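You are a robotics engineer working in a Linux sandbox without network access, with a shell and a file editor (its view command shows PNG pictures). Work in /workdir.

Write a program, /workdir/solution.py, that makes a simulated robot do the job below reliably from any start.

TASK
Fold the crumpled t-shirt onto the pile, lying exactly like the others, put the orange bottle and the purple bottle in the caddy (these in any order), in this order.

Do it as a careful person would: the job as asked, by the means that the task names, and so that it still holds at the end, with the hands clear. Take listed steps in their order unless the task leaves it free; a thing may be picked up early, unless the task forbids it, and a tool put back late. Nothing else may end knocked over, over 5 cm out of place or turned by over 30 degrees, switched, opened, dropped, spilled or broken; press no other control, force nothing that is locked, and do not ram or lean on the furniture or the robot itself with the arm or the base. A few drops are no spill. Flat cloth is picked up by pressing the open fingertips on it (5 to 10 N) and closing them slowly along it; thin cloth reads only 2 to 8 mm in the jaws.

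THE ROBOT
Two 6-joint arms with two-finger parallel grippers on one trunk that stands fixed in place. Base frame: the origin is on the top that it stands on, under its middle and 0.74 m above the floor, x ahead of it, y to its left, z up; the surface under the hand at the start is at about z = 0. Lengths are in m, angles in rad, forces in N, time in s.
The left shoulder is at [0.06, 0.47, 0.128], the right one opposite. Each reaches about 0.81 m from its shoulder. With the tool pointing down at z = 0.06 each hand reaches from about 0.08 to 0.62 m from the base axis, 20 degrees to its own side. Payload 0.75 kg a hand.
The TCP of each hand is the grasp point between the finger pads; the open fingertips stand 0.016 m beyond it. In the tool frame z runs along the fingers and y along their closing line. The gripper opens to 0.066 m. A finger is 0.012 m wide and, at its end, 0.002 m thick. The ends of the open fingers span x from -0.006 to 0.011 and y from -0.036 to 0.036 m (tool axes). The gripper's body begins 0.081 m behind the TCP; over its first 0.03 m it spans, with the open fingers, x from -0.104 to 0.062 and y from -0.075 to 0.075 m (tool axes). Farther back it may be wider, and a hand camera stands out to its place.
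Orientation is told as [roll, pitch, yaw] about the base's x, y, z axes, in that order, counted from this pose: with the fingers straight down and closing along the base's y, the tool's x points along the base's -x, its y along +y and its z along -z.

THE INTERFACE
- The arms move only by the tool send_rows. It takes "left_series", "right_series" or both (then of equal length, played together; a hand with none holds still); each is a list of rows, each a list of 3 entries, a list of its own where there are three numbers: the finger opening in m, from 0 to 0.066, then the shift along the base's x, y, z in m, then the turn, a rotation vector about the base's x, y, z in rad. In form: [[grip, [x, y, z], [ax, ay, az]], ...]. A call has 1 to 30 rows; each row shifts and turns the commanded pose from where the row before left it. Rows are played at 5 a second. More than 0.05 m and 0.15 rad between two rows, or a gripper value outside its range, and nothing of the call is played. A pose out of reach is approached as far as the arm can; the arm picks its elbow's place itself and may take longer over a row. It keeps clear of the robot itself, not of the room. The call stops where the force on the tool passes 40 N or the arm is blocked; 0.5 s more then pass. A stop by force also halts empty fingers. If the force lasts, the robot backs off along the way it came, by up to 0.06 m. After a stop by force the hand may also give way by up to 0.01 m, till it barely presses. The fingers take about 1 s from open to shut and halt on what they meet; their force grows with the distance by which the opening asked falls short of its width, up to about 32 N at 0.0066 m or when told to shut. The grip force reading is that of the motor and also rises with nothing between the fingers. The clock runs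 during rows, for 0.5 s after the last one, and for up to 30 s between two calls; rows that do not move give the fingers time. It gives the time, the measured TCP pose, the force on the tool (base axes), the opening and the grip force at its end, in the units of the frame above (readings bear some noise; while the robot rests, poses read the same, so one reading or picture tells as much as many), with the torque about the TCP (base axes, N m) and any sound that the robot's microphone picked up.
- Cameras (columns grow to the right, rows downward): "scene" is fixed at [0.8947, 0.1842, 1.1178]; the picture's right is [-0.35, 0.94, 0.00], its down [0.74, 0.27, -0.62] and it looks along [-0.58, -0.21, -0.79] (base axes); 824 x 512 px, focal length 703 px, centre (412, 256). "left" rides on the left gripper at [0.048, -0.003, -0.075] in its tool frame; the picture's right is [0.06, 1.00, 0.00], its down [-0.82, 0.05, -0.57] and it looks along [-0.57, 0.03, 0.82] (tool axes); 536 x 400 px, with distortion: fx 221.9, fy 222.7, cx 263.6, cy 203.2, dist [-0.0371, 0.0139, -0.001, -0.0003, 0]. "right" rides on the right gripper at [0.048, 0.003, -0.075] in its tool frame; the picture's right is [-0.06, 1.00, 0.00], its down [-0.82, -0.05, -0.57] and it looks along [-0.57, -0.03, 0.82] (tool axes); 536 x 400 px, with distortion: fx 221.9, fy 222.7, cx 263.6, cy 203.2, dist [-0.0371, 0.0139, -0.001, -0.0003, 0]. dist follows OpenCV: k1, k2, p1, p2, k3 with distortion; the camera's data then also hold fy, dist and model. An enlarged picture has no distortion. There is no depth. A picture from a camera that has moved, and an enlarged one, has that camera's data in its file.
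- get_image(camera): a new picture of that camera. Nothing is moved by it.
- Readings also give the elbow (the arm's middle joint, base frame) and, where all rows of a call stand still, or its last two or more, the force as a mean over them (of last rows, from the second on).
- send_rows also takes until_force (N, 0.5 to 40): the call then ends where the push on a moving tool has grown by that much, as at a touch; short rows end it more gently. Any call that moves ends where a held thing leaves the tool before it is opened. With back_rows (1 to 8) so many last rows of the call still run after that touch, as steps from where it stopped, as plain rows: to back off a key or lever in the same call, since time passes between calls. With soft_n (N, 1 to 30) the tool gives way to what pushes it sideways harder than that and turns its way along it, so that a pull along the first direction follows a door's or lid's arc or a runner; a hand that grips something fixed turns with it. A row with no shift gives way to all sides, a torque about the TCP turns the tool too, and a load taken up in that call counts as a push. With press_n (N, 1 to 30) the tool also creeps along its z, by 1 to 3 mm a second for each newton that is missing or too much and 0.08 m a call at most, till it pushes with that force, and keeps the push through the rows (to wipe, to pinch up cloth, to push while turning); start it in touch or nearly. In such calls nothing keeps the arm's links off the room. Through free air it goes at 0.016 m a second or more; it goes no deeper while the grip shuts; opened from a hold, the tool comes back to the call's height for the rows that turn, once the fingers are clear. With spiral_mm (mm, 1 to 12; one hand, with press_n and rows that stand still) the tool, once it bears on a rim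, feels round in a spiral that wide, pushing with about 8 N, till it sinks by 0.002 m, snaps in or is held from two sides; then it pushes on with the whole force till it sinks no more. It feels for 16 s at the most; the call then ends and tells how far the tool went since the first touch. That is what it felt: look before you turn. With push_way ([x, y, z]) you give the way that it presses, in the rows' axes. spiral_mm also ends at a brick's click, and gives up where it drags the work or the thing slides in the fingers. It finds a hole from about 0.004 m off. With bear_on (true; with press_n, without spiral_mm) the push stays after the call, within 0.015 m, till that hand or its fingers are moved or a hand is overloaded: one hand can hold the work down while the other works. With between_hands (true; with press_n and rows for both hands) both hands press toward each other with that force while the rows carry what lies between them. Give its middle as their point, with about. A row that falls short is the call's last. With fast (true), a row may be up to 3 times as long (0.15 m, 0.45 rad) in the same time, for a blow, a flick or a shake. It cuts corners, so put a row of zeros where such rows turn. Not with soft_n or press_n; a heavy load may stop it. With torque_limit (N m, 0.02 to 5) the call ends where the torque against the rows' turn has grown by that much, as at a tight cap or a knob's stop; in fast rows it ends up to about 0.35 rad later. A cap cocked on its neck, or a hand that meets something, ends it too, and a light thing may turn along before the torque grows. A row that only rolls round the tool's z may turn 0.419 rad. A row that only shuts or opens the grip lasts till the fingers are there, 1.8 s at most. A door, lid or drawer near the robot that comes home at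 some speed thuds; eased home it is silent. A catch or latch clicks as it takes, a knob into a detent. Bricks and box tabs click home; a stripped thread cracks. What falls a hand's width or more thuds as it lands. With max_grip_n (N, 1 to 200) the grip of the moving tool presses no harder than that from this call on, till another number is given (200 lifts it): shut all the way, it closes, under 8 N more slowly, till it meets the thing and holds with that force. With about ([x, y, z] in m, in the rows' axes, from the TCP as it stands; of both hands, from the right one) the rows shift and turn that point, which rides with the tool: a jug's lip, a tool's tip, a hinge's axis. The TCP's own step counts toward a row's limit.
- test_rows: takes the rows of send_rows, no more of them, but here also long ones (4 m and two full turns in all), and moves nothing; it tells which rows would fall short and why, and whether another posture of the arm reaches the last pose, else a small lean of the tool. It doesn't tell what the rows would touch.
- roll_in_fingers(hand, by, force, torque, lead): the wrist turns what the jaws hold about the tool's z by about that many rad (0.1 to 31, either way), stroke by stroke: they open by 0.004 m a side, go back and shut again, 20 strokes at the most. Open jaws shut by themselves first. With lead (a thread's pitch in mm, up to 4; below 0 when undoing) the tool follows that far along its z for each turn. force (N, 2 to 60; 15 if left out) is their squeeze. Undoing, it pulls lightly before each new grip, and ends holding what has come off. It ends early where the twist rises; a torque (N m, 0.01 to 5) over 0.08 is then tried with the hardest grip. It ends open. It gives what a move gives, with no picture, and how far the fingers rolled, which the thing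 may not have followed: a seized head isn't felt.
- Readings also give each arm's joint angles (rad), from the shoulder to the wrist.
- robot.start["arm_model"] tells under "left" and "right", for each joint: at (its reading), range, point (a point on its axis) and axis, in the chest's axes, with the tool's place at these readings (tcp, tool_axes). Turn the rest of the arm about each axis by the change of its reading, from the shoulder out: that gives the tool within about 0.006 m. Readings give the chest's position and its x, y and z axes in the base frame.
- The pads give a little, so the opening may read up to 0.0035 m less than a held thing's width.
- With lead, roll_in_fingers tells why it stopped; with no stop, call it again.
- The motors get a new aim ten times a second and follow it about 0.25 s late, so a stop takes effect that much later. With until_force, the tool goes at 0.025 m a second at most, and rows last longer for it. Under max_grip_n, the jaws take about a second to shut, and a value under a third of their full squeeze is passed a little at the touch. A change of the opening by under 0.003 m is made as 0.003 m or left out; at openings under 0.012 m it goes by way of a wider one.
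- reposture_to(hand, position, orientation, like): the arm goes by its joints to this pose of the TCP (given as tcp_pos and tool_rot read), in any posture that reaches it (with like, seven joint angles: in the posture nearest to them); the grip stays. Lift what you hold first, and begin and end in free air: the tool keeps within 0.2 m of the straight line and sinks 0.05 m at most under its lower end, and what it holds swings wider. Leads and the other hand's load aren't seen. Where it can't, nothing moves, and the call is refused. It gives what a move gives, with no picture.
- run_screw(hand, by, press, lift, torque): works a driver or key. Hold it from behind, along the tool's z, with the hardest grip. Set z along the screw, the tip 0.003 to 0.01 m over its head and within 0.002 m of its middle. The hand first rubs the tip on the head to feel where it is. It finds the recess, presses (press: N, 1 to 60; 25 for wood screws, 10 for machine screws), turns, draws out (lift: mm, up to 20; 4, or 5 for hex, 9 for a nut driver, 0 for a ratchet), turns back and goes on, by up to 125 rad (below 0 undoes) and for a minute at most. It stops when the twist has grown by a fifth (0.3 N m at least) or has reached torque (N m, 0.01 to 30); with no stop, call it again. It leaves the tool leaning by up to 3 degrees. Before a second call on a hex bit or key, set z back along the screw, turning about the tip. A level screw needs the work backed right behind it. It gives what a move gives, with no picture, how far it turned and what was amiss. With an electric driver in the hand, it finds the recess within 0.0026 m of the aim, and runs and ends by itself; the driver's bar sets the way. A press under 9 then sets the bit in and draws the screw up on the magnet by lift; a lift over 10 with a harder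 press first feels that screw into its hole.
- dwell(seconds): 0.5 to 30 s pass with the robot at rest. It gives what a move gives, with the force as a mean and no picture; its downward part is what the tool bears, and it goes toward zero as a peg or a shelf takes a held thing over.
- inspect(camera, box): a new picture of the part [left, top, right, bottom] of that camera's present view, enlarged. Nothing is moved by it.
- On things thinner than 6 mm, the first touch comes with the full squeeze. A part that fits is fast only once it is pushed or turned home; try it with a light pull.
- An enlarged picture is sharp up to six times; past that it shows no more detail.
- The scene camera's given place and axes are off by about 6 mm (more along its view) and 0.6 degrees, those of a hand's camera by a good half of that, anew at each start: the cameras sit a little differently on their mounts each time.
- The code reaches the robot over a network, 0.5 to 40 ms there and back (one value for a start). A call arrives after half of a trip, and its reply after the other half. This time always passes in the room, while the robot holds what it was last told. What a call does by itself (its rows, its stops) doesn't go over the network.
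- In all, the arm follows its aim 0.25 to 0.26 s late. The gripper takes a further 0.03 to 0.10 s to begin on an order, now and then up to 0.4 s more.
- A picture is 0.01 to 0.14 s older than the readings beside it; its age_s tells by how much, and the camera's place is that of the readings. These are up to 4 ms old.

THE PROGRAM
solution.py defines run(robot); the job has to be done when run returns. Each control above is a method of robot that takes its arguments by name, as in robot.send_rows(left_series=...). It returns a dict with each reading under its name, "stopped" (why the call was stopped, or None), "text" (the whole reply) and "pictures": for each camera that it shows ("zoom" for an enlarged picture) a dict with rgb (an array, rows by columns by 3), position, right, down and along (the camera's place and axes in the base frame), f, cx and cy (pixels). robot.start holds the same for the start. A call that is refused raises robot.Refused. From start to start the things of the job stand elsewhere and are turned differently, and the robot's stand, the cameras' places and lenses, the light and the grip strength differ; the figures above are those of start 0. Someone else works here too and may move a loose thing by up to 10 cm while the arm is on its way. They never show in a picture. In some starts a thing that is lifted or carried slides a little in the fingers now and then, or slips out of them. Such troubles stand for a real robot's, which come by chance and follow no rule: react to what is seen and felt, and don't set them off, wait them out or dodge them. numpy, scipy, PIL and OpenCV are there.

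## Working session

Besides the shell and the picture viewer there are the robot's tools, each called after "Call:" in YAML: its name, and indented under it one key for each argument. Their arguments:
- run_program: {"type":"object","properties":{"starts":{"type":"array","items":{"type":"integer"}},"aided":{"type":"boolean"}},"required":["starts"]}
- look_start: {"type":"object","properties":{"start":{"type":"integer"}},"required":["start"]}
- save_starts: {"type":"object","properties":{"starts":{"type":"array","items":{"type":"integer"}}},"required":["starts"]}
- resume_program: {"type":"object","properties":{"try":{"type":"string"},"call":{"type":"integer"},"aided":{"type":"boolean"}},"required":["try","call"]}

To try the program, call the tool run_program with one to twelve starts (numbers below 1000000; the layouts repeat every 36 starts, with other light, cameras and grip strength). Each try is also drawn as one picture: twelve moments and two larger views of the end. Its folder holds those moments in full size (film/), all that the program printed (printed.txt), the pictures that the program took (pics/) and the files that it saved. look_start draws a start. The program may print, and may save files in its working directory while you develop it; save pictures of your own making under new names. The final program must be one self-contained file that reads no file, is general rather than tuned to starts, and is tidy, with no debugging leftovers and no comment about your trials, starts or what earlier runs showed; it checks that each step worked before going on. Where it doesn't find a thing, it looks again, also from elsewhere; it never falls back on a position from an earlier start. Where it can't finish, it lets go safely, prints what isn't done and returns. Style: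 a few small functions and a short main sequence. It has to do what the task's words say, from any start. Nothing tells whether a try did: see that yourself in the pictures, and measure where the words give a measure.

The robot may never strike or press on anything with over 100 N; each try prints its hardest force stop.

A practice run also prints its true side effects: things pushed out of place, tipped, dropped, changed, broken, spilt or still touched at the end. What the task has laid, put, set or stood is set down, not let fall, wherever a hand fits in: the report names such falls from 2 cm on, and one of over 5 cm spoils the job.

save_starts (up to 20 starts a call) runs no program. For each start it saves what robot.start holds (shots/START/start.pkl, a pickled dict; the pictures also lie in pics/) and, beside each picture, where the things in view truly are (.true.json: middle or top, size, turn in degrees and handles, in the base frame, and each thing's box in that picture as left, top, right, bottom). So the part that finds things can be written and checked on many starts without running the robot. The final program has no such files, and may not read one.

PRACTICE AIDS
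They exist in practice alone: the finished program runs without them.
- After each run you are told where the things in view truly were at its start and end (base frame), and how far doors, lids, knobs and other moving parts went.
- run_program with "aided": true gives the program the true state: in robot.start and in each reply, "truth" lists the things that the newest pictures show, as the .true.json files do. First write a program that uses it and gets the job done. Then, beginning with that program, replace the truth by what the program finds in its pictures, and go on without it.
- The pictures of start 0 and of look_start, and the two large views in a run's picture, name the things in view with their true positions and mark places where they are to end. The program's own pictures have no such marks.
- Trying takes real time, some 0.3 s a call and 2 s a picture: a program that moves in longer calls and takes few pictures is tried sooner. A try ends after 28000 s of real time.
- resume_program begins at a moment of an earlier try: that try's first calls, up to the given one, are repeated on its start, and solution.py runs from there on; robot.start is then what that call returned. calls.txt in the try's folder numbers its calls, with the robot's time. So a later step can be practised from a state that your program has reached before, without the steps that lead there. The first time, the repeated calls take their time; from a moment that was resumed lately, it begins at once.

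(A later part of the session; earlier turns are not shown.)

```bash
cd /workdir; cat src/a_arms.py src/b_vision.py
```

```text
"""Fold the crumpled t-shirt onto the pile, then stand the two bottles in the caddy.

All places are in the base frame, in metres; angles given to tool() are in degrees.
"""
from contextlib import contextmanager, suppress

import cv2
import numpy as np
from scipy.ndimage import binary_fill_holes
from scipy.optimize import least_squares
from scipy.spatial.transform import Rotation

SIDE = {"left": 1, "right": -1}
SHOULDER = {hand: np.array([0.06, 0.47 * side, 0.128]) for hand, side in SIDE.items()}
UPPER_ARM, FOREARM, WRIST, TIP, REACH = 0.3058, 0.3, 0.2, 0.016, 0.787
OPEN, EMPTY = 0.066, 0.0012
DOWN = np.diag([-1.0, 1.0, -1.0])
UP = np.array([0.0, 0.0, 1.0])


class Failed(Exception):
    """A step did not work and could not be put right."""


# ---------------------------------------------------------------- geometry

def vec(*values):
    return np.array(values, float)


def unit(v):
    return np.asarray(v, float) / np.linalg.norm(v, axis=-1, keepdims=True)


def capped(v, length):
    return v * length / max(length, np.linalg.norm(v))


def at(point, z):
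    return vec(point[0], point[1], z)


def bearing(v):
    return np.degrees(np.arctan2(v[1], v[0]))


def direction(degrees):
    return vec(np.cos(np.radians(degrees)), np.sin(np.radians(degrees)))


def frame(degrees):
    """Columns along and across a bearing."""
    return np.stack([direction(degrees), direction(degrees + 90)], 1)


def turn(rotation_vector):
    return Rotation.from_rotvec(rotation_vector).as_matrix()


def turn_between(first, second):
    return Rotation.from_matrix(second @ first.T).as_rotvec()


def tilt(lean, toward):
    return turn(np.radians(lean) * at(direction(toward - 90), 0))


def tool(heading=0.0, lean=0.0, toward=None):
    """Fingers down, closing across `heading`, then leaning to point `toward` a bearing."""
    return tilt(lean, heading if toward is None else toward) @ turn(np.radians(heading) * UP) @ DOWN


def forearm(hand, tcp, axes):
    """Wrist centre, forearm direction and the reach that is left over."""
    wrist = tcp - WRIST * axes[:, 2]
    span = wrist - SHOULDER[hand]
    length, radius = np.linalg.norm(span), np.hypot(*span[:2])
    bend = (FOREARM ** 2 + length ** 2 - UPPER_ARM ** 2) / (2 * FOREARM * length)
    slope = np.arctan2(span[2], radius) - np.arccos(np.clip(bend, -1, 1))
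    return wrist, at(span[:2] / radius * np.cos(slope), np.sin(slope)), UPPER_ARM + FOREARM - length


def reachable(hand, tip, axes):
    """`axes`, leaning away from the shoulder just as far as the arm needs to get to `tip`."""
    for lean in np.arange(0, 85, 0.5):
        leaning = tilt(lean, bearing(tip - SHOULDER[hand])) @ axes
        _, along, spare = forearm(hand, tip - TIP * leaning[:, 2], leaning)
        if (spare > 0.02 and along @ leaning[:, 2] > np.cos(2.05)) or leaning[2, 2] > -0.2:
            break
    return leaning


def deflect(hand, tcp, axes, offsets):
    """Where the tool is when the six joints stand `offsets` off their readings."""
    wrist, along, _ = forearm(hand, tcp, axes)
    across = unit(np.cross(UP, wrist - SHOULDER[hand]))
    joints = [(SHOULDER[hand], UP), (SHOULDER[hand], across), (wrist - FOREARM * along, across),
              (wrist, along), (wrist, unit(np.cross(along, axes[:, 2]))), (wrist, axes[:, 2])]
    rotation, shift = np.eye(3), np.zeros(3)
    for (point, axis), offset in zip(joints, offsets):
        step = turn(axis * offset)
        shift = shift + rotation @ (point - step @ point)
        rotation = rotation @ step
    return rotation @ tcp + shift, rotation @ axes


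# ---------------------------------------------------------------- the arms

class Arms:
    """Moves the fingertips to absolute poses, allowing for the calibrated joint offsets.

    Every move starts from the measured pose, so the lag of the soft joints never adds up."""

    def __init__(self, robot):
        self.robot = robot
        self.reply = robot.start
        self.errors = {hand: np.zeros(12) for hand in SIDE}
        self.lens = {}
        self.grip = dict.fromkeys(SIDE, OPEN)
        self.aim = {hand: self.reading(hand)[1] for hand in SIDE}

    def reading(self, hand):
        axes = Rotation.from_euler("xyz", self.reply[hand + "_tool_rot"]).as_matrix() @ DOWN
        return np.array(self.reply[hand + "_tcp_pos"]), axes

    def fingertips(self, hand, tcp, axes):
        tcp, axes = deflect(hand, tcp, axes, self.errors[hand][:6])
        return tcp + TIP * axes[:, 2], axes

    def tip(self, hand):
        return self.fingertips(hand, *self.reading(hand))[0]

    def width(self, hand):
        return self.reply[hand + "_gripper_width"]

    def motor_pose(self, hand, tip, axes):
        """The pose that the motors report when the fingertips truly are at (tip, axes)."""
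        pose = tip, axes
        for _ in range(5):
            true = self.fingertips(hand, *pose)
            pose = pose[0] + tip - true[0], turn(turn_between(true[1], axes)) @ pose[1]
        return pose

    def leg(self, poses, stop, step):
        """Rows from `poses`, which they update, to `stop`: hand -> (tip, axes, grip), None or left out to keep."""
        ways = {}
        for hand, pose in poses.items():
            tip, axes, grip = (*stop.get(hand, ()), None, None, None)[:3]
            start = end = self.fingertips(hand, *pose)
            self.aim[hand] = self.aim[hand] if axes is None else axes
            if tip is not None:
                tip = SHOULDER[hand] + capped(tip - SHOULDER[hand], REACH)
                end = tip, reachable(hand, tip, self.aim[hand])
            ways[hand] = *start, end[0] - start[0], turn_between(start[1], end[1]), self.grip[hand]
            self.grip[hand] = self.grip[hand] if grip is None else grip
        count = int(max(max(np.linalg.norm(way[2]) / step, np.linalg.norm(way[3]) / 0.13) for way in ways.values())) + 1
        rows = {hand: [] for hand in poses}
        for hand, (tip, axes, shift, rotation, grip) in ways.items():
            for part in np.arange(1, count + 1) / count:
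                old = poses[hand]
                if shift.any():
                    poses[hand] = self.motor_pose(hand, tip + shift * part, turn(rotation * part) @ axes)
                moved, turned = capped(poses[hand][0] - old[0], 0.049), capped(turn_between(old[1], poses[hand][1]), 0.149)
                poses[hand] = old[0] + moved, turn(turned) @ old[1]
                opening = float(np.clip(grip + (self.grip[hand] - grip) * part, 0, OPEN))
                rows[hand].append([opening, moved.tolist(), turned.tolist()])
        return rows

    def move(self, *stops, step=0.045, **options):
        """Goes through the stops in turn, `step` metres to a row; fails where the arms don't get through."""
        poses = {hand: self.reading(hand) for hand in SIDE if any(hand in stop for stop in stops)}
        legs = [self.leg(poses, stop, step) for stop in stops if poses]
        rows = {hand + "_series": [row for leg in legs for row in leg[hand]] for hand in poses}
        for first in range(0, max(map(len, rows.values()), default=0), 30):
            self.reply = self.robot.send_rows(**{key: rows[key][first:first + 30] for key in rows}, **options)
            if self.reply["stopped"]:
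                self.grip = {hand: self.grip[hand] and self.width(hand) for hand in SIDE}
                raise Failed(f"a move was cut short ({self.reply['stopped']})")
        for hand in poses:
            if np.linalg.norm(self.reading(hand)[0] - poses[hand][0]) > 0.06 and "press_n" not in options:
                raise Failed(f"the {hand} hand does not get to its place")

    def rise(self, hands, z):
        """Takes the hands straight up to z, if they are lower."""
        self.move({hand: (at(self.tip(hand), z),) for hand in hands if self.tip(hand)[2] < z - 0.02})

    def rest(self, hand):
        """Takes a hand back to its own side, out of the other one's way."""
        self.rise([hand], 0.17)
        self.move({hand: (vec(0.28, 0.06 + 0.36 * SIDE[hand], 0.25), tool(-30 * SIDE[hand]), OPEN)})

    def let_go(self):
        """Lowers whatever is held till it rests, opens the hands and takes them up."""
        self.reply = self.robot.dwell(seconds=1)
        with suppress(Failed):
            self.move({hand: (np.minimum(self.tip(hand), (1, 1, 0.03)),) for hand in SIDE
                       if self.grip[hand] == 0 and self.width(hand) > EMPTY}, step=0.02, until_force=10)
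        with suppress(Failed):
            self.move(dict.fromkeys(SIDE, (None, None, OPEN)))
            self.rise(SIDE, 0.17)

    @contextmanager
    def trying(self):
        """For a step that is checked and tried again afterwards: lets go if it fails."""
        try:
            yield
        except Failed as trouble:
            print(f"Looking again: {trouble}")
            self.let_go()


# ---------------------------------------------------------------- cameras

CELL = 0.002
FLOOR = -0.74
GRID = np.stack(np.meshgrid(np.arange(-0.06, 0.66, CELL), np.arange(-0.66, 0.74, CELL), indexing="ij"), -1)
ERROR_SPREAD = np.repeat([0.02, 0.05, 0.006, 0.003], 3)


def camera_axes(camera):
    return np.stack([camera["right"], camera["down"], camera["along"]], 1)


def lens_matrix(camera):
    return np.array([[camera["f"], 0, camera["cx"]], [0, camera["fy"], camera["cy"]], [0, 0, 1]])


def snap(arms, hand):
    """A picture from a hand's camera, with the pose that the motors report."""
    camera = arms.robot.get_image(camera=hand)["pictures"][hand]
    return dict(camera, hand=hand, pose=arms.reading(hand))


def true_pose(camera, errors):
    """Place and axes of a hand's camera, given the joint offsets and the errors of its mount."""
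    tcp, axes = camera["pose"]
    true_tcp, true_axes = deflect(camera["hand"], tcp, axes, errors[:6])
    return (true_tcp + true_axes @ (axes.T @ (camera["position"] - tcp) + errors[9:]),
            true_axes @ turn(errors[6:9]) @ axes.T @ camera_axes(camera))


def sight_lines(camera, pixels):
    """Unit rays through pixels, in the camera's axes."""
    pixels = np.asarray(pixels, float).reshape(-1, 1, 2)
    flat = cv2.undistortPoints(pixels, lens_matrix(camera), np.asarray(camera["dist"], float))[:, 0]
    return unit(np.c_[flat, np.ones(len(flat))])


def morph(mask, operation, size):
    kernel = cv2.getStructuringElement(cv2.MORPH_ELLIPSE, (size, size))
    return cv2.morphologyEx(mask.astype(np.uint8), operation, kernel) > 0


def clear_of_fingers(cameras):
    """The pixels of a hand's camera that its open fingers leave free: the fingers are dark in every view."""
    brightest = np.sort([camera["rgb"].max(2) for camera in cameras], 0)[-2]
    return ~morph(brightest < 0.5 * np.median(brightest[:100]), cv2.MORPH_DILATE, 11)


def matched_rays(cameras, free):
    """Features seen in two of the pictures: rows of (first picture, second picture, ray, ray)."""
    sift, features = cv2.SIFT_create(contrastThreshold=0.015, enable_precise_upscale=True), []
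    for camera in cameras:
        grey = cv2.cvtColor(camera["rgb"], cv2.COLOR_RGB2GRAY)
        points, descriptors = sift.detectAndCompute(grey, free[camera["hand"]].astype(np.uint8))
        features.append((sight_lines(camera, [point.pt for point in points]), descriptors))
    return np.array([(i, j, *features[i][0][best.queryIdx], *features[j][0][best.trainIdx])
                     for i in range(len(cameras)) for j in range(i)
                     for best, second in cv2.BFMatcher().knnMatch(features[i][1], features[j][1], 2)
                     if best.distance < 0.75 * second.distance])


def calibrate(cameras, free):
    """The joint offsets and camera mounts under which the sight lines of matched features meet,
    those of the floor's features at the floor's height."""
    matches = matched_rays(cameras, free)
    first, second = matches[:, :2].astype(int).T
    spread = np.tile(ERROR_SPREAD, 2)

    def misses(errors):
        errors = dict(zip(SIDE, errors.reshape(2, -1)))
        places, axes = map(np.array, zip(*[true_pose(camera, errors[camera["hand"]]) for camera in cameras]))
        a = np.einsum("nij,nj->ni", axes[first], matches[:, 2:5])
        b = np.einsum("nij,nj->ni", axes[second], matches[:, 5:])
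        across_a, across_b = (np.cross(places[second] - places[first], ray) for ray in (a, b))
        apart = (across_a * b).sum(1) / np.sqrt((across_a ** 2 + across_b ** 2).sum(1))
        on_floor = places[first] + a * ((FLOOR - places[first, 2]) / np.minimum(a[:, 2], -0.05))[:, None]
        off_floor = (np.cross(unit(on_floor - places[second]), b) * unit(across_b)).sum(1) / np.sqrt(2)
        return cameras[0]["f"] * np.array([apart, off_floor])

    errors = np.zeros(24)
    for pixels in (12, 8, 5, 3, 2, 1.5, 1, 1, 1, 1):
        weights = 1 / (1 + np.cumsum(misses(errors) ** 2, 0) / pixels ** 2) / pixels
        errors = least_squares(lambda x: np.r_[(weights * misses(x)).ravel(), 1.5 * x / spread], errors,
                               x_scale=spread, max_nfev=3).x
    return dict(zip(SIDE, errors.reshape(2, -1)))


def chroma(rgb):
    """Red and blue against green, as logarithms: light and shade hardly change them."""
    logs = np.log(rgb.astype(np.float32) + 8)
    return logs[..., ::2] - logs[..., 1:2]


def from_above(arms, camera, z):
    """The picture redrawn on GRID for things at height z, and how steeply each cell is seen (0: not at all)."""
    place, axes = true_pose(camera, arms.errors[camera["hand"]])
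    size = GRID.shape[1::-1]
    to_cell = np.array([[0, CELL, GRID[0, 0, 0] - place[0]], [CELL, 0, GRID[0, 0, 1] - place[1]], [0, 0, z - place[2]]])
    maps = cv2.initUndistortRectifyMap(lens_matrix(camera), np.asarray(camera["dist"], float),
                                       np.linalg.inv(axes.T @ to_cell), np.eye(3), size, cv2.CV_32FC1)
    rays = unit(np.dstack([GRID - place[:2], np.full(GRID.shape[:2], z - place[2])]))
    free = cv2.remap(arms.lens[camera["hand"]]["free"].astype(np.uint8), *maps, cv2.INTER_NEAREST)
    rgb = cv2.remap(camera["rgb"], *maps, cv2.INTER_LINEAR, borderMode=cv2.BORDER_REPLICATE)
    return rgb, free * (rays @ axes[:, 2] > 0.45) * -rays[..., 2]


def table_tint(arms, cameras):
    """The commonest colour of the work area, which is the table's, as this camera shows it."""
    area = (GRID[..., 0] < 0.45) & (abs(GRID[..., 1]) < 0.5)
    views = [from_above(arms, camera, 0) for camera in cameras]
    colours = np.vstack([chroma(rgb[(steep > 0.6) & area & (rgb.max(2) > 80)]) for rgb, steep in views])
    tint = np.median(colours, 0)
    for radius in (0.15, 0.08):
        tint = np.median(colours[np.linalg.norm(colours - tint, axis=1) < radius], 0)
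    return tint


class Map:
    """The table from above: each cell's colour against the table's, from the picture that sees it best."""

    def __init__(self, arms, cameras, z=0.005):
        views = [from_above(arms, camera, z) for camera in cameras]
        steep = np.array([steep for _, steep in views])
        self.seen = steep.max(0) > 0
        best = steep.argmax(0)
        self.rgb = np.take_along_axis(np.array([rgb for rgb, _ in views]), best[None, ..., None], 0)[0]
        self.rgb[~self.seen] = 0
        tints = np.array([arms.lens[camera["hand"]]["tint"] for camera in cameras])
        self.red, self.blue = np.moveaxis(chroma(self.rgb) - tints[best], 2, 0)
        self.bright = self.rgb.max(2)

    def table(self):
        return (np.hypot(self.red, self.blue) < 0.08) & (self.bright > 60)

    def cloth(self):
        return (self.blue - self.red > 0.3) & (self.red < 0) & self.seen

    def board(self):
        return (self.red > 0.05) & (self.red < 0.2) & (self.blue > 0.055) & self.seen

    def white(self):
        return (self.red > 0.08) & (self.red < 0.23) & (abs(self.blue) < 0.08) & (self.bright > 100)

    def glare(self):
        return self.rgb[..., 0] > 249

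    def orange(self):
        return (self.red > 0.33) & (self.blue < -0.5)

    def purple(self):
        return (self.red > 0.35) & (self.blue > 0.5)

    def print_on_cloth(self):
        return (self.red > 0.6) & (self.blue > -0.35) & (self.blue < self.red - 0.4)


def votes(arms, cameras, z, test):
    """For each cell at height z, how many of the pictures pass a Map's test there, and how many show it."""
    views = [Map(arms, [camera], z) for camera in cameras]
    return sum(test(view) & view.seen for view in views), sum(view.seen for view in views)


def near(point, radius):
    return np.linalg.norm(GRID - point[:2], axis=2) < radius


def outside(points, pose, size):
    """How far points lie outside a rectangle of this size at pose (x, y, bearing); negative inside."""
    return (abs((points - pose[:2]) @ frame(pose[2])) - size / 2).max(-1)


def blobs(mask, least=0.0):
    """The connected parts of a mask with more than `least` square metres, largest first."""
    count, labels, stats, _ = cv2.connectedComponentsWithStats(mask.astype(np.uint8))
    areas = stats[:, cv2.CC_STAT_AREA] * CELL ** 2
    return [labels == k for k in sorted(range(1, count), key=lambda k: -areas[k]) if areas[k] > least]


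def outline(mask):
    contours, _ = cv2.findContours(mask.astype(np.uint8), cv2.RETR_EXTERNAL, cv2.CHAIN_APPROX_NONE)
    cells = max(contours, key=len)[:, 0]
    return GRID[cells[:, 1], cells[:, 0]]


def garments(view):
    """Masks of the blue shirts in a map, their prints included."""
    cloth = morph(view.cloth(), cv2.MORPH_OPEN, 3)
    cloth |= view.print_on_cloth() & morph(cloth, cv2.MORPH_DILATE, 31)
    return [binary_fill_holes(blob) for blob in blobs(morph(cloth, cv2.MORPH_CLOSE, 5), 0.008)]
```

```bash
cd /workdir; cat src/c_finding.py src/d_board.py src/e_bottles.py; cat dev/devlayer.py
```

```text
# ---------------------------------------------------------------- finding things

BOARD, FOLDED, CADDY = vec(0.26, 0.21), vec(0.229, 0.189), vec(0.13, 0.085)
BOTTLE_RADIUS, BOTTLE_BODY = 0.019, 0.06
STANDING, LYING = [()], [(0,), (45,), (90,), (135,)]
WAYS = direction(np.arange(0, 360, 15)).T
SURVEY = [((0.23, 0.48, 0.33, 0, 0), (0.2, -0.25, 0.33, 0, 0)),
          ((0.36, 0.38, 0.21, -30, 0), (0.36, -0.36, 0.21, 30, 0)),
          ((0.19, 0.31, 0.27, -10, 0), (0.19, 0.08, 0.27, 0, 0)),
          ((0.19, 0.11, 0.27, 0, 0), (0.19, -0.12, 0.27, 10, 0)),
          ((0.31, 0.08, 0.24, 0, 0), (0.42, -0.17, 0.19, 0, 10)),
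          ((0.42, 0.31, 0.19, 0, 10), (0.31, 0.06, 0.24, 0, 0)),
          ((0.32, 0.27, 0.29, -90, 13), (0.32, -0.11, 0.29, 90, 13)),
          ((0.17, 0.26, 0.22, -45, 10), (0.2, -0.34, 0.27, 70, 0))]


def look(arms, **views):
    """Takes each named hand to its (x, y, z, heading, lean), and a picture from there."""
    arms.rise(views, 0.15)
    arms.move({hand: (vec(*view[:3]), tool(*view[3:]), OPEN) for hand, view in views.items()},
              dict.fromkeys(views, ()))
    return [snap(arms, hand) for hand in views]


def survey(arms):
    """Looks over the table with both hands and calibrates them on what they saw."""
    arms.rise(SIDE, 0.28)
    cameras = [camera for left, right in SURVEY for camera in look(arms, left=left, right=right)]
    own = {hand: [camera for camera in cameras if camera["hand"] == hand] for hand in SIDE}
    arms.lens = {hand: {"free": clear_of_fingers(own[hand])} for hand in SIDE}
    arms.errors = calibrate(cameras, {hand: arms.lens[hand]["free"] for hand in SIDE})
    for hand in SIDE:
        arms.lens[hand]["tint"] = table_tint(arms, own[hand])
    return cameras


def shirts_in(arms, cameras):
    """The middles of the crumpled shirt and of the pile, which lies to its left."""
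    blue, seen = votes(arms, cameras, 0.02, lambda view: view.cloth() | view.print_on_cloth())
    found = [GRID[blob].mean(0) for blob in blobs(morph((blue > 0.6 * seen) & (blue > 1), cv2.MORPH_OPEN, 5), 0.01)]
    if len(found) < 2:
        raise Failed("the shirt and the pile are not both to be seen")
    return sorted(found[:2], key=lambda middle: middle[1])


def fit_board(arms, cameras, pile):
    """The board's pose (x, y, bearing of its long side), from its edges and the outline of the pile on it."""
    middle, edges = pile.mean(0), []
    for camera in cameras:
        view = Map(arms, [camera], 0.006)
        board = morph(view.board() & near(middle, 0.2) & ~near(SHOULDER["left"], 0.11), cv2.MORPH_OPEN, 2)
        edges.append(GRID[board & morph(view.table() & ~view.board(), cv2.MORPH_DILATE, 3)])

    def gaps(pose):
        return np.r_[outside(np.vstack(edges), pose, BOARD - CELL), 0.3 * outside(pile[::4], pose, FOLDED)]

    fits = [least_squares(gaps, [*middle, angle], bounds=([-1, -1, -48], [1, 1, 48]), loss="cauchy", f_scale=0.003,
                          x_scale=[1, 1, 500]) for angle in (-30, -15, 0, 15, 30)]
    return min(fits, key=lambda fit: fit.cost).x


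def find_board(arms, guess):
    """The board's pose and two pictures of it from above, taken with the left hand."""
    for height in (0.31, 0.36, 0.33):
        cameras = []
        for aside in (-0.075, 0.075):
            place = guess[:2] + frame(guess[2]) @ vec(-0.12, aside)
            cameras += look(arms, left=(max(place[0], 0.17), place[1], height, guess[2], 0))
        blue, seen = votes(arms, cameras, 0.05, lambda view: view.cloth() | view.print_on_cloth())
        piles = [outline(blob) for blob in blobs((blue > 0) & (blue == seen), 0.015)]
        if piles:
            pose = fit_board(arms, cameras, min(piles, key=lambda pile: np.hypot(*pile.mean(0) - guess[:2])))
            if np.hypot(*pose[:2] - guess[:2]) < 0.05:
                return pose, cameras
            guess = pose
    raise Failed("the pile is not to be seen")


def top_shirt(arms, cameras, board, z):
    """The outline of the cloth on the board, taken to be at height z, and the middle of its print."""
    view = Map(arms, cameras, z)
    for shirt in garments(view):
        if outside(GRID[shirt].mean(0), board, BOARD) < 0:
            prints = blobs(view.print_on_cloth() & shirt, 0.001)
            return outline(shirt), GRID[prints[0]].mean(0) if prints else None
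    raise Failed("no shirt is to be seen on the board")


def bounds(points, pose):
    """The lowest and the highest (along, across) of points, in the axes of a pose."""
    local = (points - pose[:2]) @ frame(pose[2])
    return np.array([local.min(0), local.max(0)])


def fit_caddy(arms, cameras):
    """The pose of the caddy: where white walls lie just inside its rim's outline and none just outside."""
    white, seen = votes(arms, cameras, 0.04, Map.white)
    score = np.where(seen > 0, white / np.maximum(seen, 1), 0).astype(np.float32)
    offsets, fits = GRID[:101, :101] - GRID[50, 50], []
    for angle in np.arange(-90, 90, 3.0):
        gap = outside(offsets, vec(0, 0, angle), CADDY)
        walls, around = (gap > -0.01) & (gap <= 0), (gap > 0) & (gap < 0.01)
        match = cv2.filter2D(score, -1, walls / walls.sum() - around / around.sum(), borderType=cv2.BORDER_CONSTANT)
        match[GRID[..., 1] > 0.05] = 0
        fits.append((match.max(), *GRID[np.unravel_index(match.argmax(), match.shape)], angle))
    best = max(fits)
    return vec(*best[1:]) if best[0] > 0.35 else None


def spot_bottle(arms, cameras, colour):
    """Roughly where the bottle of this colour stands: where most of the pictures show its colour."""
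    painted, seen = votes(arms, cameras, 0.045, getattr(Map, colour))
    share = cv2.GaussianBlur(painted / (seen + 1.0), (0, 0), 0.012 / CELL) * (GRID[..., 0] < 0.58)
    return GRID[np.unravel_index(share.argmax(), share.shape)] if share.max() > 0.1 else None


def painted_part(pose):
    """Points round both ends of a bottle's coloured body; pose is (x, y), or (x, y, bearing) if it lies."""
    body = np.array([at(BOTTLE_RADIUS * way, z) for way in WAYS for z in (-BOTTLE_BODY / 2, BOTTLE_BODY / 2)])
    return at(pose, BOTTLE_BODY / 2) + body if len(pose) == 2 else at(pose, BOTTLE_RADIUS) + body @ tilt(90, pose[2]).T


def fit_bottle(arms, cameras, colour, starts):
    """The pose, of the kinds in `starts`, in which a bottle has the coloured outline that the pictures show."""
    eyes, reaches = [], []
    for camera in cameras:
        view = Map(arms, [camera], 0)
        found = blobs(morph(getattr(view, colour)() & view.seen, cv2.MORPH_CLOSE, 15) & (GRID[..., 0] < 0.6), 0.0004)
        if not found:
            return None
        middle = GRID[found[0]].mean(0)
        eyes.append(true_pose(camera, arms.errors[camera["hand"]])[0])
        reaches.append((GRID[found[0]] @ WAYS.T).max(0) + CELL / 2)

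    def gaps(pose):
        points = painted_part(pose)
        shadows = [eye[:2] + (points - eye)[:, :2] * eye[2] / (eye[2] - points[:, 2:]) for eye in eyes]
        return np.ravel([(shadow @ WAYS.T).max(0) for shadow in shadows]) - np.ravel(reaches)

    fits = [least_squares(gaps, [*middle, *start], loss="soft_l1", f_scale=0.001, x_scale="jac") for start in starts]
    return min(fits, key=lambda fit: fit.cost).x


def cap_bearing(arms, cameras, pose):
    """Which way a lying bottle's white cap points."""
    white, _ = votes(arms, cameras, 0.025, lambda view: view.white() | view.glare())
    return max(pose[2], pose[2] + 180, key=lambda way: white[near(pose[:2] + 0.05 * direction(way), 0.008)].sum())


def bare_table(arms, cameras):
    """How far each cell is from anything that is not bare table top."""
    table, _ = votes(arms, cameras, 0, Map.table)
    return cv2.distanceTransform(morph(table > 0, cv2.MORPH_CLOSE, 7).astype(np.uint8), cv2.DIST_L2, 5) * CELL


def table_end(room):
    """The x at which the table top ends in front of the robot."""
    return np.median(((room > 0.012) * GRID[..., 0]).max(0)[abs(GRID[0, :, 1] - 0.04) < 0.15]) + 0.012


def shirt_outline(arms, middle, asides=(0.24, 0.16), z=0.005):
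    """The outline of the loose shirt, seen by both hands from its two sides."""
    for height in (0.29, 0.35):
        cameras = [camera for aside in asides for camera in
                   look(arms, **{hand: (max(middle[0], 0.2), middle[1] + side * aside, height, -90 * side, 13)
                                 for hand, side in SIDE.items()})]
        view = Map(arms, cameras, z)
        found = [shirt for shirt in garments(view) if abs(GRID[shirt][:, 1].mean() - middle[1]) < 0.15]
        if found:
            return outline(found[0])
    raise Failed("the shirt is not to be seen")


# ---------------------------------------------------------------- sliding the pile

GYRATION = 0.13
ARM_FOOT = SHOULDER["left"][:2] + [direction(angle) * 0.105 / direction((angle + 22.5) % 45 - 22.5)[0]
                                   for angle in np.arange(-90, 90, 4.5)]


def pushed(board, push, part=1.0):
    """The board's pose after this part of a push: (metres to its left, degrees of turn, degrees of slant)."""
    length, turned = push[:2] * part
    return board + (*length * direction(board[2] + turned / 2 + 90 + push[2]), turned)


def best_push(board, cost):
    """The push that ends at the least cost without grazing the foot of the left arm."""
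    def grazing(push):
        gaps = [outside(ARM_FOOT, pushed(board, push, part), BOARD).min() for part in np.linspace(0, 1, 9)]
        return np.maximum(0, np.minimum(0.023, gaps[0] + 0.15 * abs(push[0]) * np.linspace(0, 1, 9)) - gaps).max()

    pushes = [vec(length, turned, slant) for length in np.arange(-0.3425, 0.345, 0.005)
              for turned in range(-40, 41, 5) if abs(turned) < 190 * abs(length) for slant in (-12, -6, 0, 6, 12)]
    return min(pushes, key=lambda push: cost(pushed(board, push)) + 5 * grazing(push) + 0.0003 * abs(push[1:]).sum())


def push_board(arms, board, push):
    """Slides the board with both open fingertips against one of its long sides; gives its new pose and pictures."""
    side = 90 * np.sign(push[0])
    offset = -GYRATION ** 2 * np.radians(push[1]) / abs(push[0]) - BOARD[1] / 2 * np.radians(push[2])

    def stop(part, gap, z):
        *centre, angle = pushed(board, push, part)
        place = centre + frame(angle + side) @ vec(-BOARD[1] / 2 - gap, offset)
        return {"left": (at(place, z), tool(angle - 90, 22, angle + side), OPEN)}

    arms.move(stop(0, 0.045, 0.16), stop(0, 0.025, 0.06), stop(0, 0.025, 0.015))
    arms.move(stop(0, 0.025, 0.003), {"left": ()}, step=0.008, press_n=4)
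    arms.move(*[stop(part, -0.002, arms.tip("left")[2]) for part in np.linspace(0, 1, 7)], step=0.014, press_n=4)
    arms.move(stop(1, 0.025, 0.025), stop(1, 0.05, 0.17))
    log("push", board, push, pushed(board, push))
    return find_board(arms, pushed(board, push))


def fetch_pile(arms, board, edge):
    """Slides the board up to the folded shirt with this outline, where the right hand too reaches over the pile."""
    def reach(pose):
        return np.hypot(*pose[:2] + frame(pose[2]) @ vec(0.11, -0.075) - SHOULDER["right"][:2])

    def cost(pose):
        crowding = max(0, 0.016 - outside(edge[::5], pose, BOARD).min()) + max(0, 0.278 - pose[0])
        crowding += max(0, 0.15 - np.hypot(*pose[:2] + frame(pose[2]) @ vec(-0.12, 0.08) - SHOULDER["left"][:2]))
        return reach(pose) + 5 * crowding + 0.002 * max(0, abs(pose[2]) - 12)

    for _ in range(3):
        board, cameras = push_board(arms, board, best_push(board, cost))
        if reach(board) < 0.82:
            return board, cameras
    raise Failed("the pile does not slide within reach of both hands")


def return_pile(arms, board, home):
    """Slides the board back to where it was."""
    def cost(pose):
        return np.hypot(*pose[:2] - home[:2]) + 0.001 * abs(pose[2] - home[2])

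    for _ in range(3):
        board, _ = push_board(arms, board, best_push(board, cost))
        log("back", board, home)
        if np.hypot(*board[:2] - home[:2]) < 0.036 and abs(board[2] - home[2]) < 20:
            return
    raise Failed("the pile is not back in its place")


# ---------------------------------------------------------------- the bottles

COLOURS = ("orange", "purple")
OVERVIEW = [(0.22, -0.22, 0.33, 0, 0), (0.3, -0.38, 0.3, 20, 0), (0.2, -0.36, 0.28, 70, 0), (0.28, 0.0, 0.31, 0, 0)]
CLEARING = vec(0.32, -0.02, -30)


def overview(arms):
    return [camera for view in OVERVIEW for camera in look(arms, right=view)]


def rim(caddy):
    return GRID[abs(outside(GRID, caddy, CADDY)) < CELL / 2]


def wrist_heading(line):
    """Of the two headings along a line, the one that suits the right wrist."""
    return (line + 55) % 180 - 55


def clear_heading(place, others):
    """The heading at which the open fingers stay farthest from the other things."""
    def clearance(heading):
        fingers = place[:2] + np.outer([-0.045, 0.045], direction(heading + 90))
        return min(0.07, np.linalg.norm(fingers[:, None] - others, axis=2).min()) - abs(heading - 25) / 5000
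    return max(range(-50, 110, 10), key=clearance)


def find_caddy(arms, guess):
    """The caddy's pose, from two pictures taken over it."""
    for _ in range(4):
        cameras = overview(arms) if guess is None else [
            camera for heading in (5, 75)
            for camera in look(arms, right=(*guess[:2] - 0.045 * direction(heading), 0.22, heading, 0))]
        pose = fit_caddy(arms, cameras)
        if pose is not None and guess is not None and np.hypot(*pose[:2] - guess[:2]) < 0.04:
            return pose
        guess = pose
    raise Failed("the caddy is not to be seen")


def find_bottle(arms, colour, guess, heading):
    """The bottle's pose, (x, y) or (x, y, bearing of its cap), seen from behind and then from right above it."""
    for _ in range(6):
        guess = spot_bottle(arms, overview(arms), colour) if guess is None else guess[:2]
        if guess is None:
            break
        cameras = (look(arms, right=(*guess - 0.06 * direction(heading), 0.16, heading, 0))
                   + look(arms, right=(*guess, 0.135, heading, 0)))
        pose = fit_bottle(arms, cameras, colour, STANDING + LYING)
        log("bottle", colour, guess, pose)
        if pose is not None and np.hypot(*pose[:2] - guess) < 0.018:
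            if len(pose) == 3:
                return vec(*pose[:2], cap_bearing(arms, cameras, pose))
            return fit_bottle(arms, cameras[1:], colour, STANDING)
        guess = pose
    raise Failed(f"the {colour} bottle is not to be seen")


def grip_bottle(arms, tip, axes):
    """Comes along the fingers' direction, and shuts them with their tips at `tip`."""
    arms.move({"right": (tip - 0.085 * axes[:, 2], axes, OPEN)})
    arms.move({"right": (tip,)}, step=0.025)
    arms.move({"right": (tip,)}, {"right": (None, None, 0)})
    if abs(arms.width("right") - 2 * BOTTLE_RADIUS) > 0.007:
        raise Failed("the bottle is not in the fingers")


def set_bottle_down(arms, tip):
    """Lowers the bottle till it rests, with the fingertips at about `tip`, and lets go."""
    arms.move({"right": (tip + 0.006 * UP,)}, step=0.02)
    arms.move({"right": (tip,)}, *[{"right": ()}] * 3, step=0.006, press_n=3, push_way=[0, 0, -1])
    arms.move({"right": (None, None, 0.056)})
    arms.move({"right": (arms.tip("right") - 0.11 * arms.aim["right"][:, 2],)}, step=0.03)


def way_round(start, goal, other):
    """Points 2 cm apart from start to goal that keep clear of the other bottle."""
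    away = np.linspace(start[:2], goal[:2], 400) - other[:2]
    way = other[:2] + unit(away) * np.maximum(np.linalg.norm(away, axis=1, keepdims=True), 0.057)
    gone = np.linalg.norm(np.diff(way, axis=0), axis=1).cumsum()
    return np.vstack([way[np.searchsorted(gone, np.arange(0.02, gone[-1], 0.02))], goal[:2]])


def carry_bottle(arms, pose, headings, goal, other, caddy):
    """Picks the bottle up and takes it, no higher than need be, over `goal`; gives the fingertips' place to set it down."""
    def hold(place):
        return at(place, (0.036 if len(pose) == 2 else 0.007) + 0.006 * (outside(place[:2], caddy, CADDY) < 0))

    grip_bottle(arms, hold(pose), tool(headings[0]))
    way = way_round(pose, goal, other)
    height = hold(goal)[2] + (0.06 if outside(way, caddy, CADDY).min() < 0.06 else 0.025)
    arms.move({"right": (at(pose, height),)}, *[{"right": (at(place, height), tool(heading))} for place, heading
                                                in zip(way, np.linspace(*headings, len(way) + 1)[1:])], step=0.03)
    arms.move({"right": (at(goal, height),)}, {"right": ()})
    return hold(goal)


def stand_up(arms, pose):
    """Grips a lying bottle slantwise from its cap's side and turns it upright."""
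    middle = pose[:2] + 0.012 * direction(pose[2])
    lying = tool(wrist_heading(pose[2]), 40, pose[2] + 180)
    upright = tilt(90, pose[2]) @ lying
    grip_bottle(arms, at(middle, BOTTLE_RADIUS) + 0.009 * lying[:, 2], lying)
    arms.move({"right": (at(middle, 0.045),)}, {"right": (at(middle, 0.07), upright)}, step=0.025)
    set_bottle_down(arms, at(middle, 0.042) + 0.009 * upright[:, 2])


def parking_spot(room, place, other, caddy, limit):
    """A free place near the bottle's own, to the right of y = limit."""
    clear = np.minimum(room, np.minimum(outside(GRID, caddy, CADDY), np.linalg.norm(GRID - other[:2], axis=2) - 0.03))
    merit = np.minimum(clear, 0.07) - 0.05 * np.linalg.norm(GRID - place[:2], axis=2)
    merit[(GRID[..., 1] > limit - 0.02) | (GRID[..., 0] < 0.24)] = -1
    return GRID[np.unravel_index(merit.argmax(), merit.shape)]


def caddy_is_below(arms, caddy):
    """Whether the right hand sees the caddy, and no table, where the caddy should be."""
    view = Map(arms, [snap(arms, "right")], 0.04)
    inside = (outside(GRID, caddy, CADDY) < -0.004) & view.seen
    table, white = view.table() & ~view.glare(), view.white() | view.glare()
    log("below", table[inside].sum(), white[inside].sum())
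    return table[inside].sum() < 0.18 * white[inside].sum()


def park_bottle(arms, scene, colour, limit):
    """Stands a bottle aside, to the right of y = limit, if it is in the way of the shirt."""
    other, = (pose for name, pose in scene.bottles.items() if name != colour)
    obstacles = np.vstack([rim(scene.caddy), other[:2]])
    for _ in range(6):
        heading = clear_heading(scene.bottles[colour], obstacles)
        pose = scene.bottles[colour] = find_bottle(arms, colour, scene.bottles[colour], heading)
        if pose[1] < limit:
            return
        spot = parking_spot(scene.room, pose, other, scene.caddy, limit)
        headings = (heading, clear_heading(spot, obstacles)) if len(pose) == 2 else (wrist_heading(pose[2]), 0)
        with arms.trying():
            set_bottle_down(arms, carry_bottle(arms, pose, headings, spot, other, scene.caddy))
        scene.bottles[colour] = arms.tip("right")[:2]
    raise Failed(f"the {colour} bottle can't be stood aside")


def stow_bottle(arms, scene, colour):
    """Stands a bottle in the end of the caddy that is farther from the other bottle."""
    other, = (pose for name, pose in scene.bottles.items() if name != colour)
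    for _ in range(9):
        caddy = scene.caddy = find_caddy(arms, scene.caddy)
        along = wrist_heading(caddy[2])
        slot = caddy[:2] - 0.029 * direction(along) * np.sign((other[:2] - caddy[:2]) @ direction(along))
        guess = scene.bottles[colour]
        heading = along if outside(guess[:2], caddy, CADDY) < 0 else clear_heading(guess, np.vstack([rim(caddy), other[:2]]))
        pose = scene.bottles[colour] = find_bottle(arms, colour, guess, heading)
        leaves_room = abs((pose[:2] - caddy[:2]) @ direction(along)) > 0.018 or outside(other[:2], caddy, CADDY) < 0
        if len(pose) == 2 and outside(pose, caddy, CADDY) < -0.012 and leaves_room:
            return
        with arms.trying():
            if len(pose) == 2:
                tip = carry_bottle(arms, pose, (heading, along), slot, other, caddy)
                if not caddy_is_below(arms, caddy):
                    tip = at(CLEARING, 0.036)
                    arms.move({"right": (at(arms.tip("right"), 0.145),)}, {"right": (at(tip, 0.145),)})
                set_bottle_down(arms, tip)
            elif np.hypot(*pose[:2] - CLEARING[:2]) > 0.04 or abs(direction(pose[2] - CLEARING[2])[1]) > 0.4:
                set_bottle_down(arms, carry_bottle(arms, pose, (wrist_heading(pose[2]), CLEARING[2]), CLEARING, other, caddy))
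            else:
                stand_up(arms, pose)
        scene.bottles[colour] = arms.tip("right")[:2]
    raise Failed(f"the {colour} bottle does not get into the caddy")
import os, pickle, time
np.set_printoptions(precision=3, suppress=True, linewidth=170)
class Spy:
    """dev: logs every call and dumps the state for resuming"""
    def __init__(s,robot,n=0): s.r=robot; s.start=robot.start; s.Refused=robot.Refused; s.n=n; s.t0=time.time(); s.arms=None; s.truth=robot.start.get('truth'); s.tag=''; s.mem={}
    def __getattr__(s,name):
        def call(**kw):
            r=getattr(s.r,name)(**kw); s.n+=1
            if 'truth' in r: s.truth=r['truth']
            a=s.arms
            if a and name in('send_rows','dwell'):
                a.reply=r; import sys; f=sys._getframe(2); o=f"[{s.n}] {f.f_back.f_code.co_name}.{f.f_code.co_name}:{f.f_lineno} t={r['time_s']} w={time.time()-s.t0:.0f}"
                for h in SIDE:
                    if h+'_series' in kw or name=='dwell': o+=f" | {h[0]} {np.round(a.tip(h)*1000).astype(int)} F{np.round(r[h+'_ft_force']).astype(int)} g{r[h+'_gripper_width']}"
                ex={k:v for k,v in r.items() if not(k.startswith(('left_','right_','chest')) or 'joints allow' in k or k in('text','pictures','truth','time_s')) and v is not None}
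                log(o,ex or "")
            s.dump(); return r
        return call
    def dump(s):
        if s.arms:
            os.makedirs('st',exist_ok=True); d={k:v for k,v in s.arms.__dict__.items() if k!='robot'}; d['reply']={k:v for k,v in d['reply'].items() if k!='pictures'}
            pickle.dump((d,s.mem),open(f'st/{s.n}.pkl','wb'))
    def thing(s,name='painting t-shirt'): return next((t for t in s.truth or () if t['name']==name),None)
    def shot(s,box=(230,200,600,500)):
        s.inspect(camera='scene',box=list(box)); t=s.thing()
        if t: log('   truth own',t['own_corners'],'neck',t['neck'],'top',t['top_z'],'corners',t['corners'])
def begin(robot,run=None,n=0):
    spy=Spy(robot,n); a=Arms(spy); spy.arms=a
    if run:
        d=pickle.load(open(f'/workdir/runs/{run}/st/{n}.pkl','rb'))
        a.__dict__.update(d[0]); spy.mem=d[1]; a.reply=robot.start if 'left_tcp_pos' in robot.start else a.reply
    return spy,a
def save(path,rgb): cv2.imwrite(path,np.ascontiguousarray(rgb[...,::-1]) if rgb.ndim==3 else rgb)
def grid(im,x0,y0,res,step=0.1):
    im=im.copy(); H,W=im.shape[:2]
    for x in np.arange(np.ceil(x0/step-1e-6)*step,x0+H*res,step):
        r=int(round((x-x0)/res)); im[min(r,H-1),::4]=(255,255,0); cv2.putText(im,f'{x:.2f}',(0,r-2),0,0.4,(255,255,0),1)
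    for y in np.arange(np.ceil(y0/step-1e-6)*step,y0+W*res,step):
        c=int(round((y-y0)/res)); im[::4,min(c,W-1)]=(255,255,0); cv2.putText(im,f'{y:.2f}',(c+2,10),0,0.4,(255,255,0),1)
    return im
def dbg(name,rgb,masks=(),pts=(),box=(0.02,0.62,-0.26,0.38),k=2):
    x0,y0=GRID[0,0]; i0,i1=[int(round((x-x0)/CELL)) for x in box[:2]]; j0,j1=[int(round((y-y0)/CELL)) for y in box[2:]]
    im=cv2.resize(np.ascontiguousarray(rgb[i0:i1,j0:j1]).astype(np.uint8),None,fx=k,fy=k,interpolation=cv2.INTER_CUBIC)
    px=lambda p:(int(round((p[1]-box[2])/CELL*k+(k-1)/2)),int(round((p[0]-box[0])/CELL*k+(k-1)/2)))
    im=grid(im,box[0],box[2],CELL/k,0.05 if k>1 else 0.1)
    for m in masks:
        if m.any():
            for p in outline(m)[::2]: cv2.circle(im,px(p),0,(255,0,255))
    for p in pts: cv2.circle(im,px(p),3,(255,0,0),-1)
    if name: save(name,im)
    return im
def log(*a):
    with open('log.txt','a') as f: print(*a,file=f)
_print=print
def print(*a,**k):
    _print(*a,**k)
    if 'file' not in k: log(*a)
```

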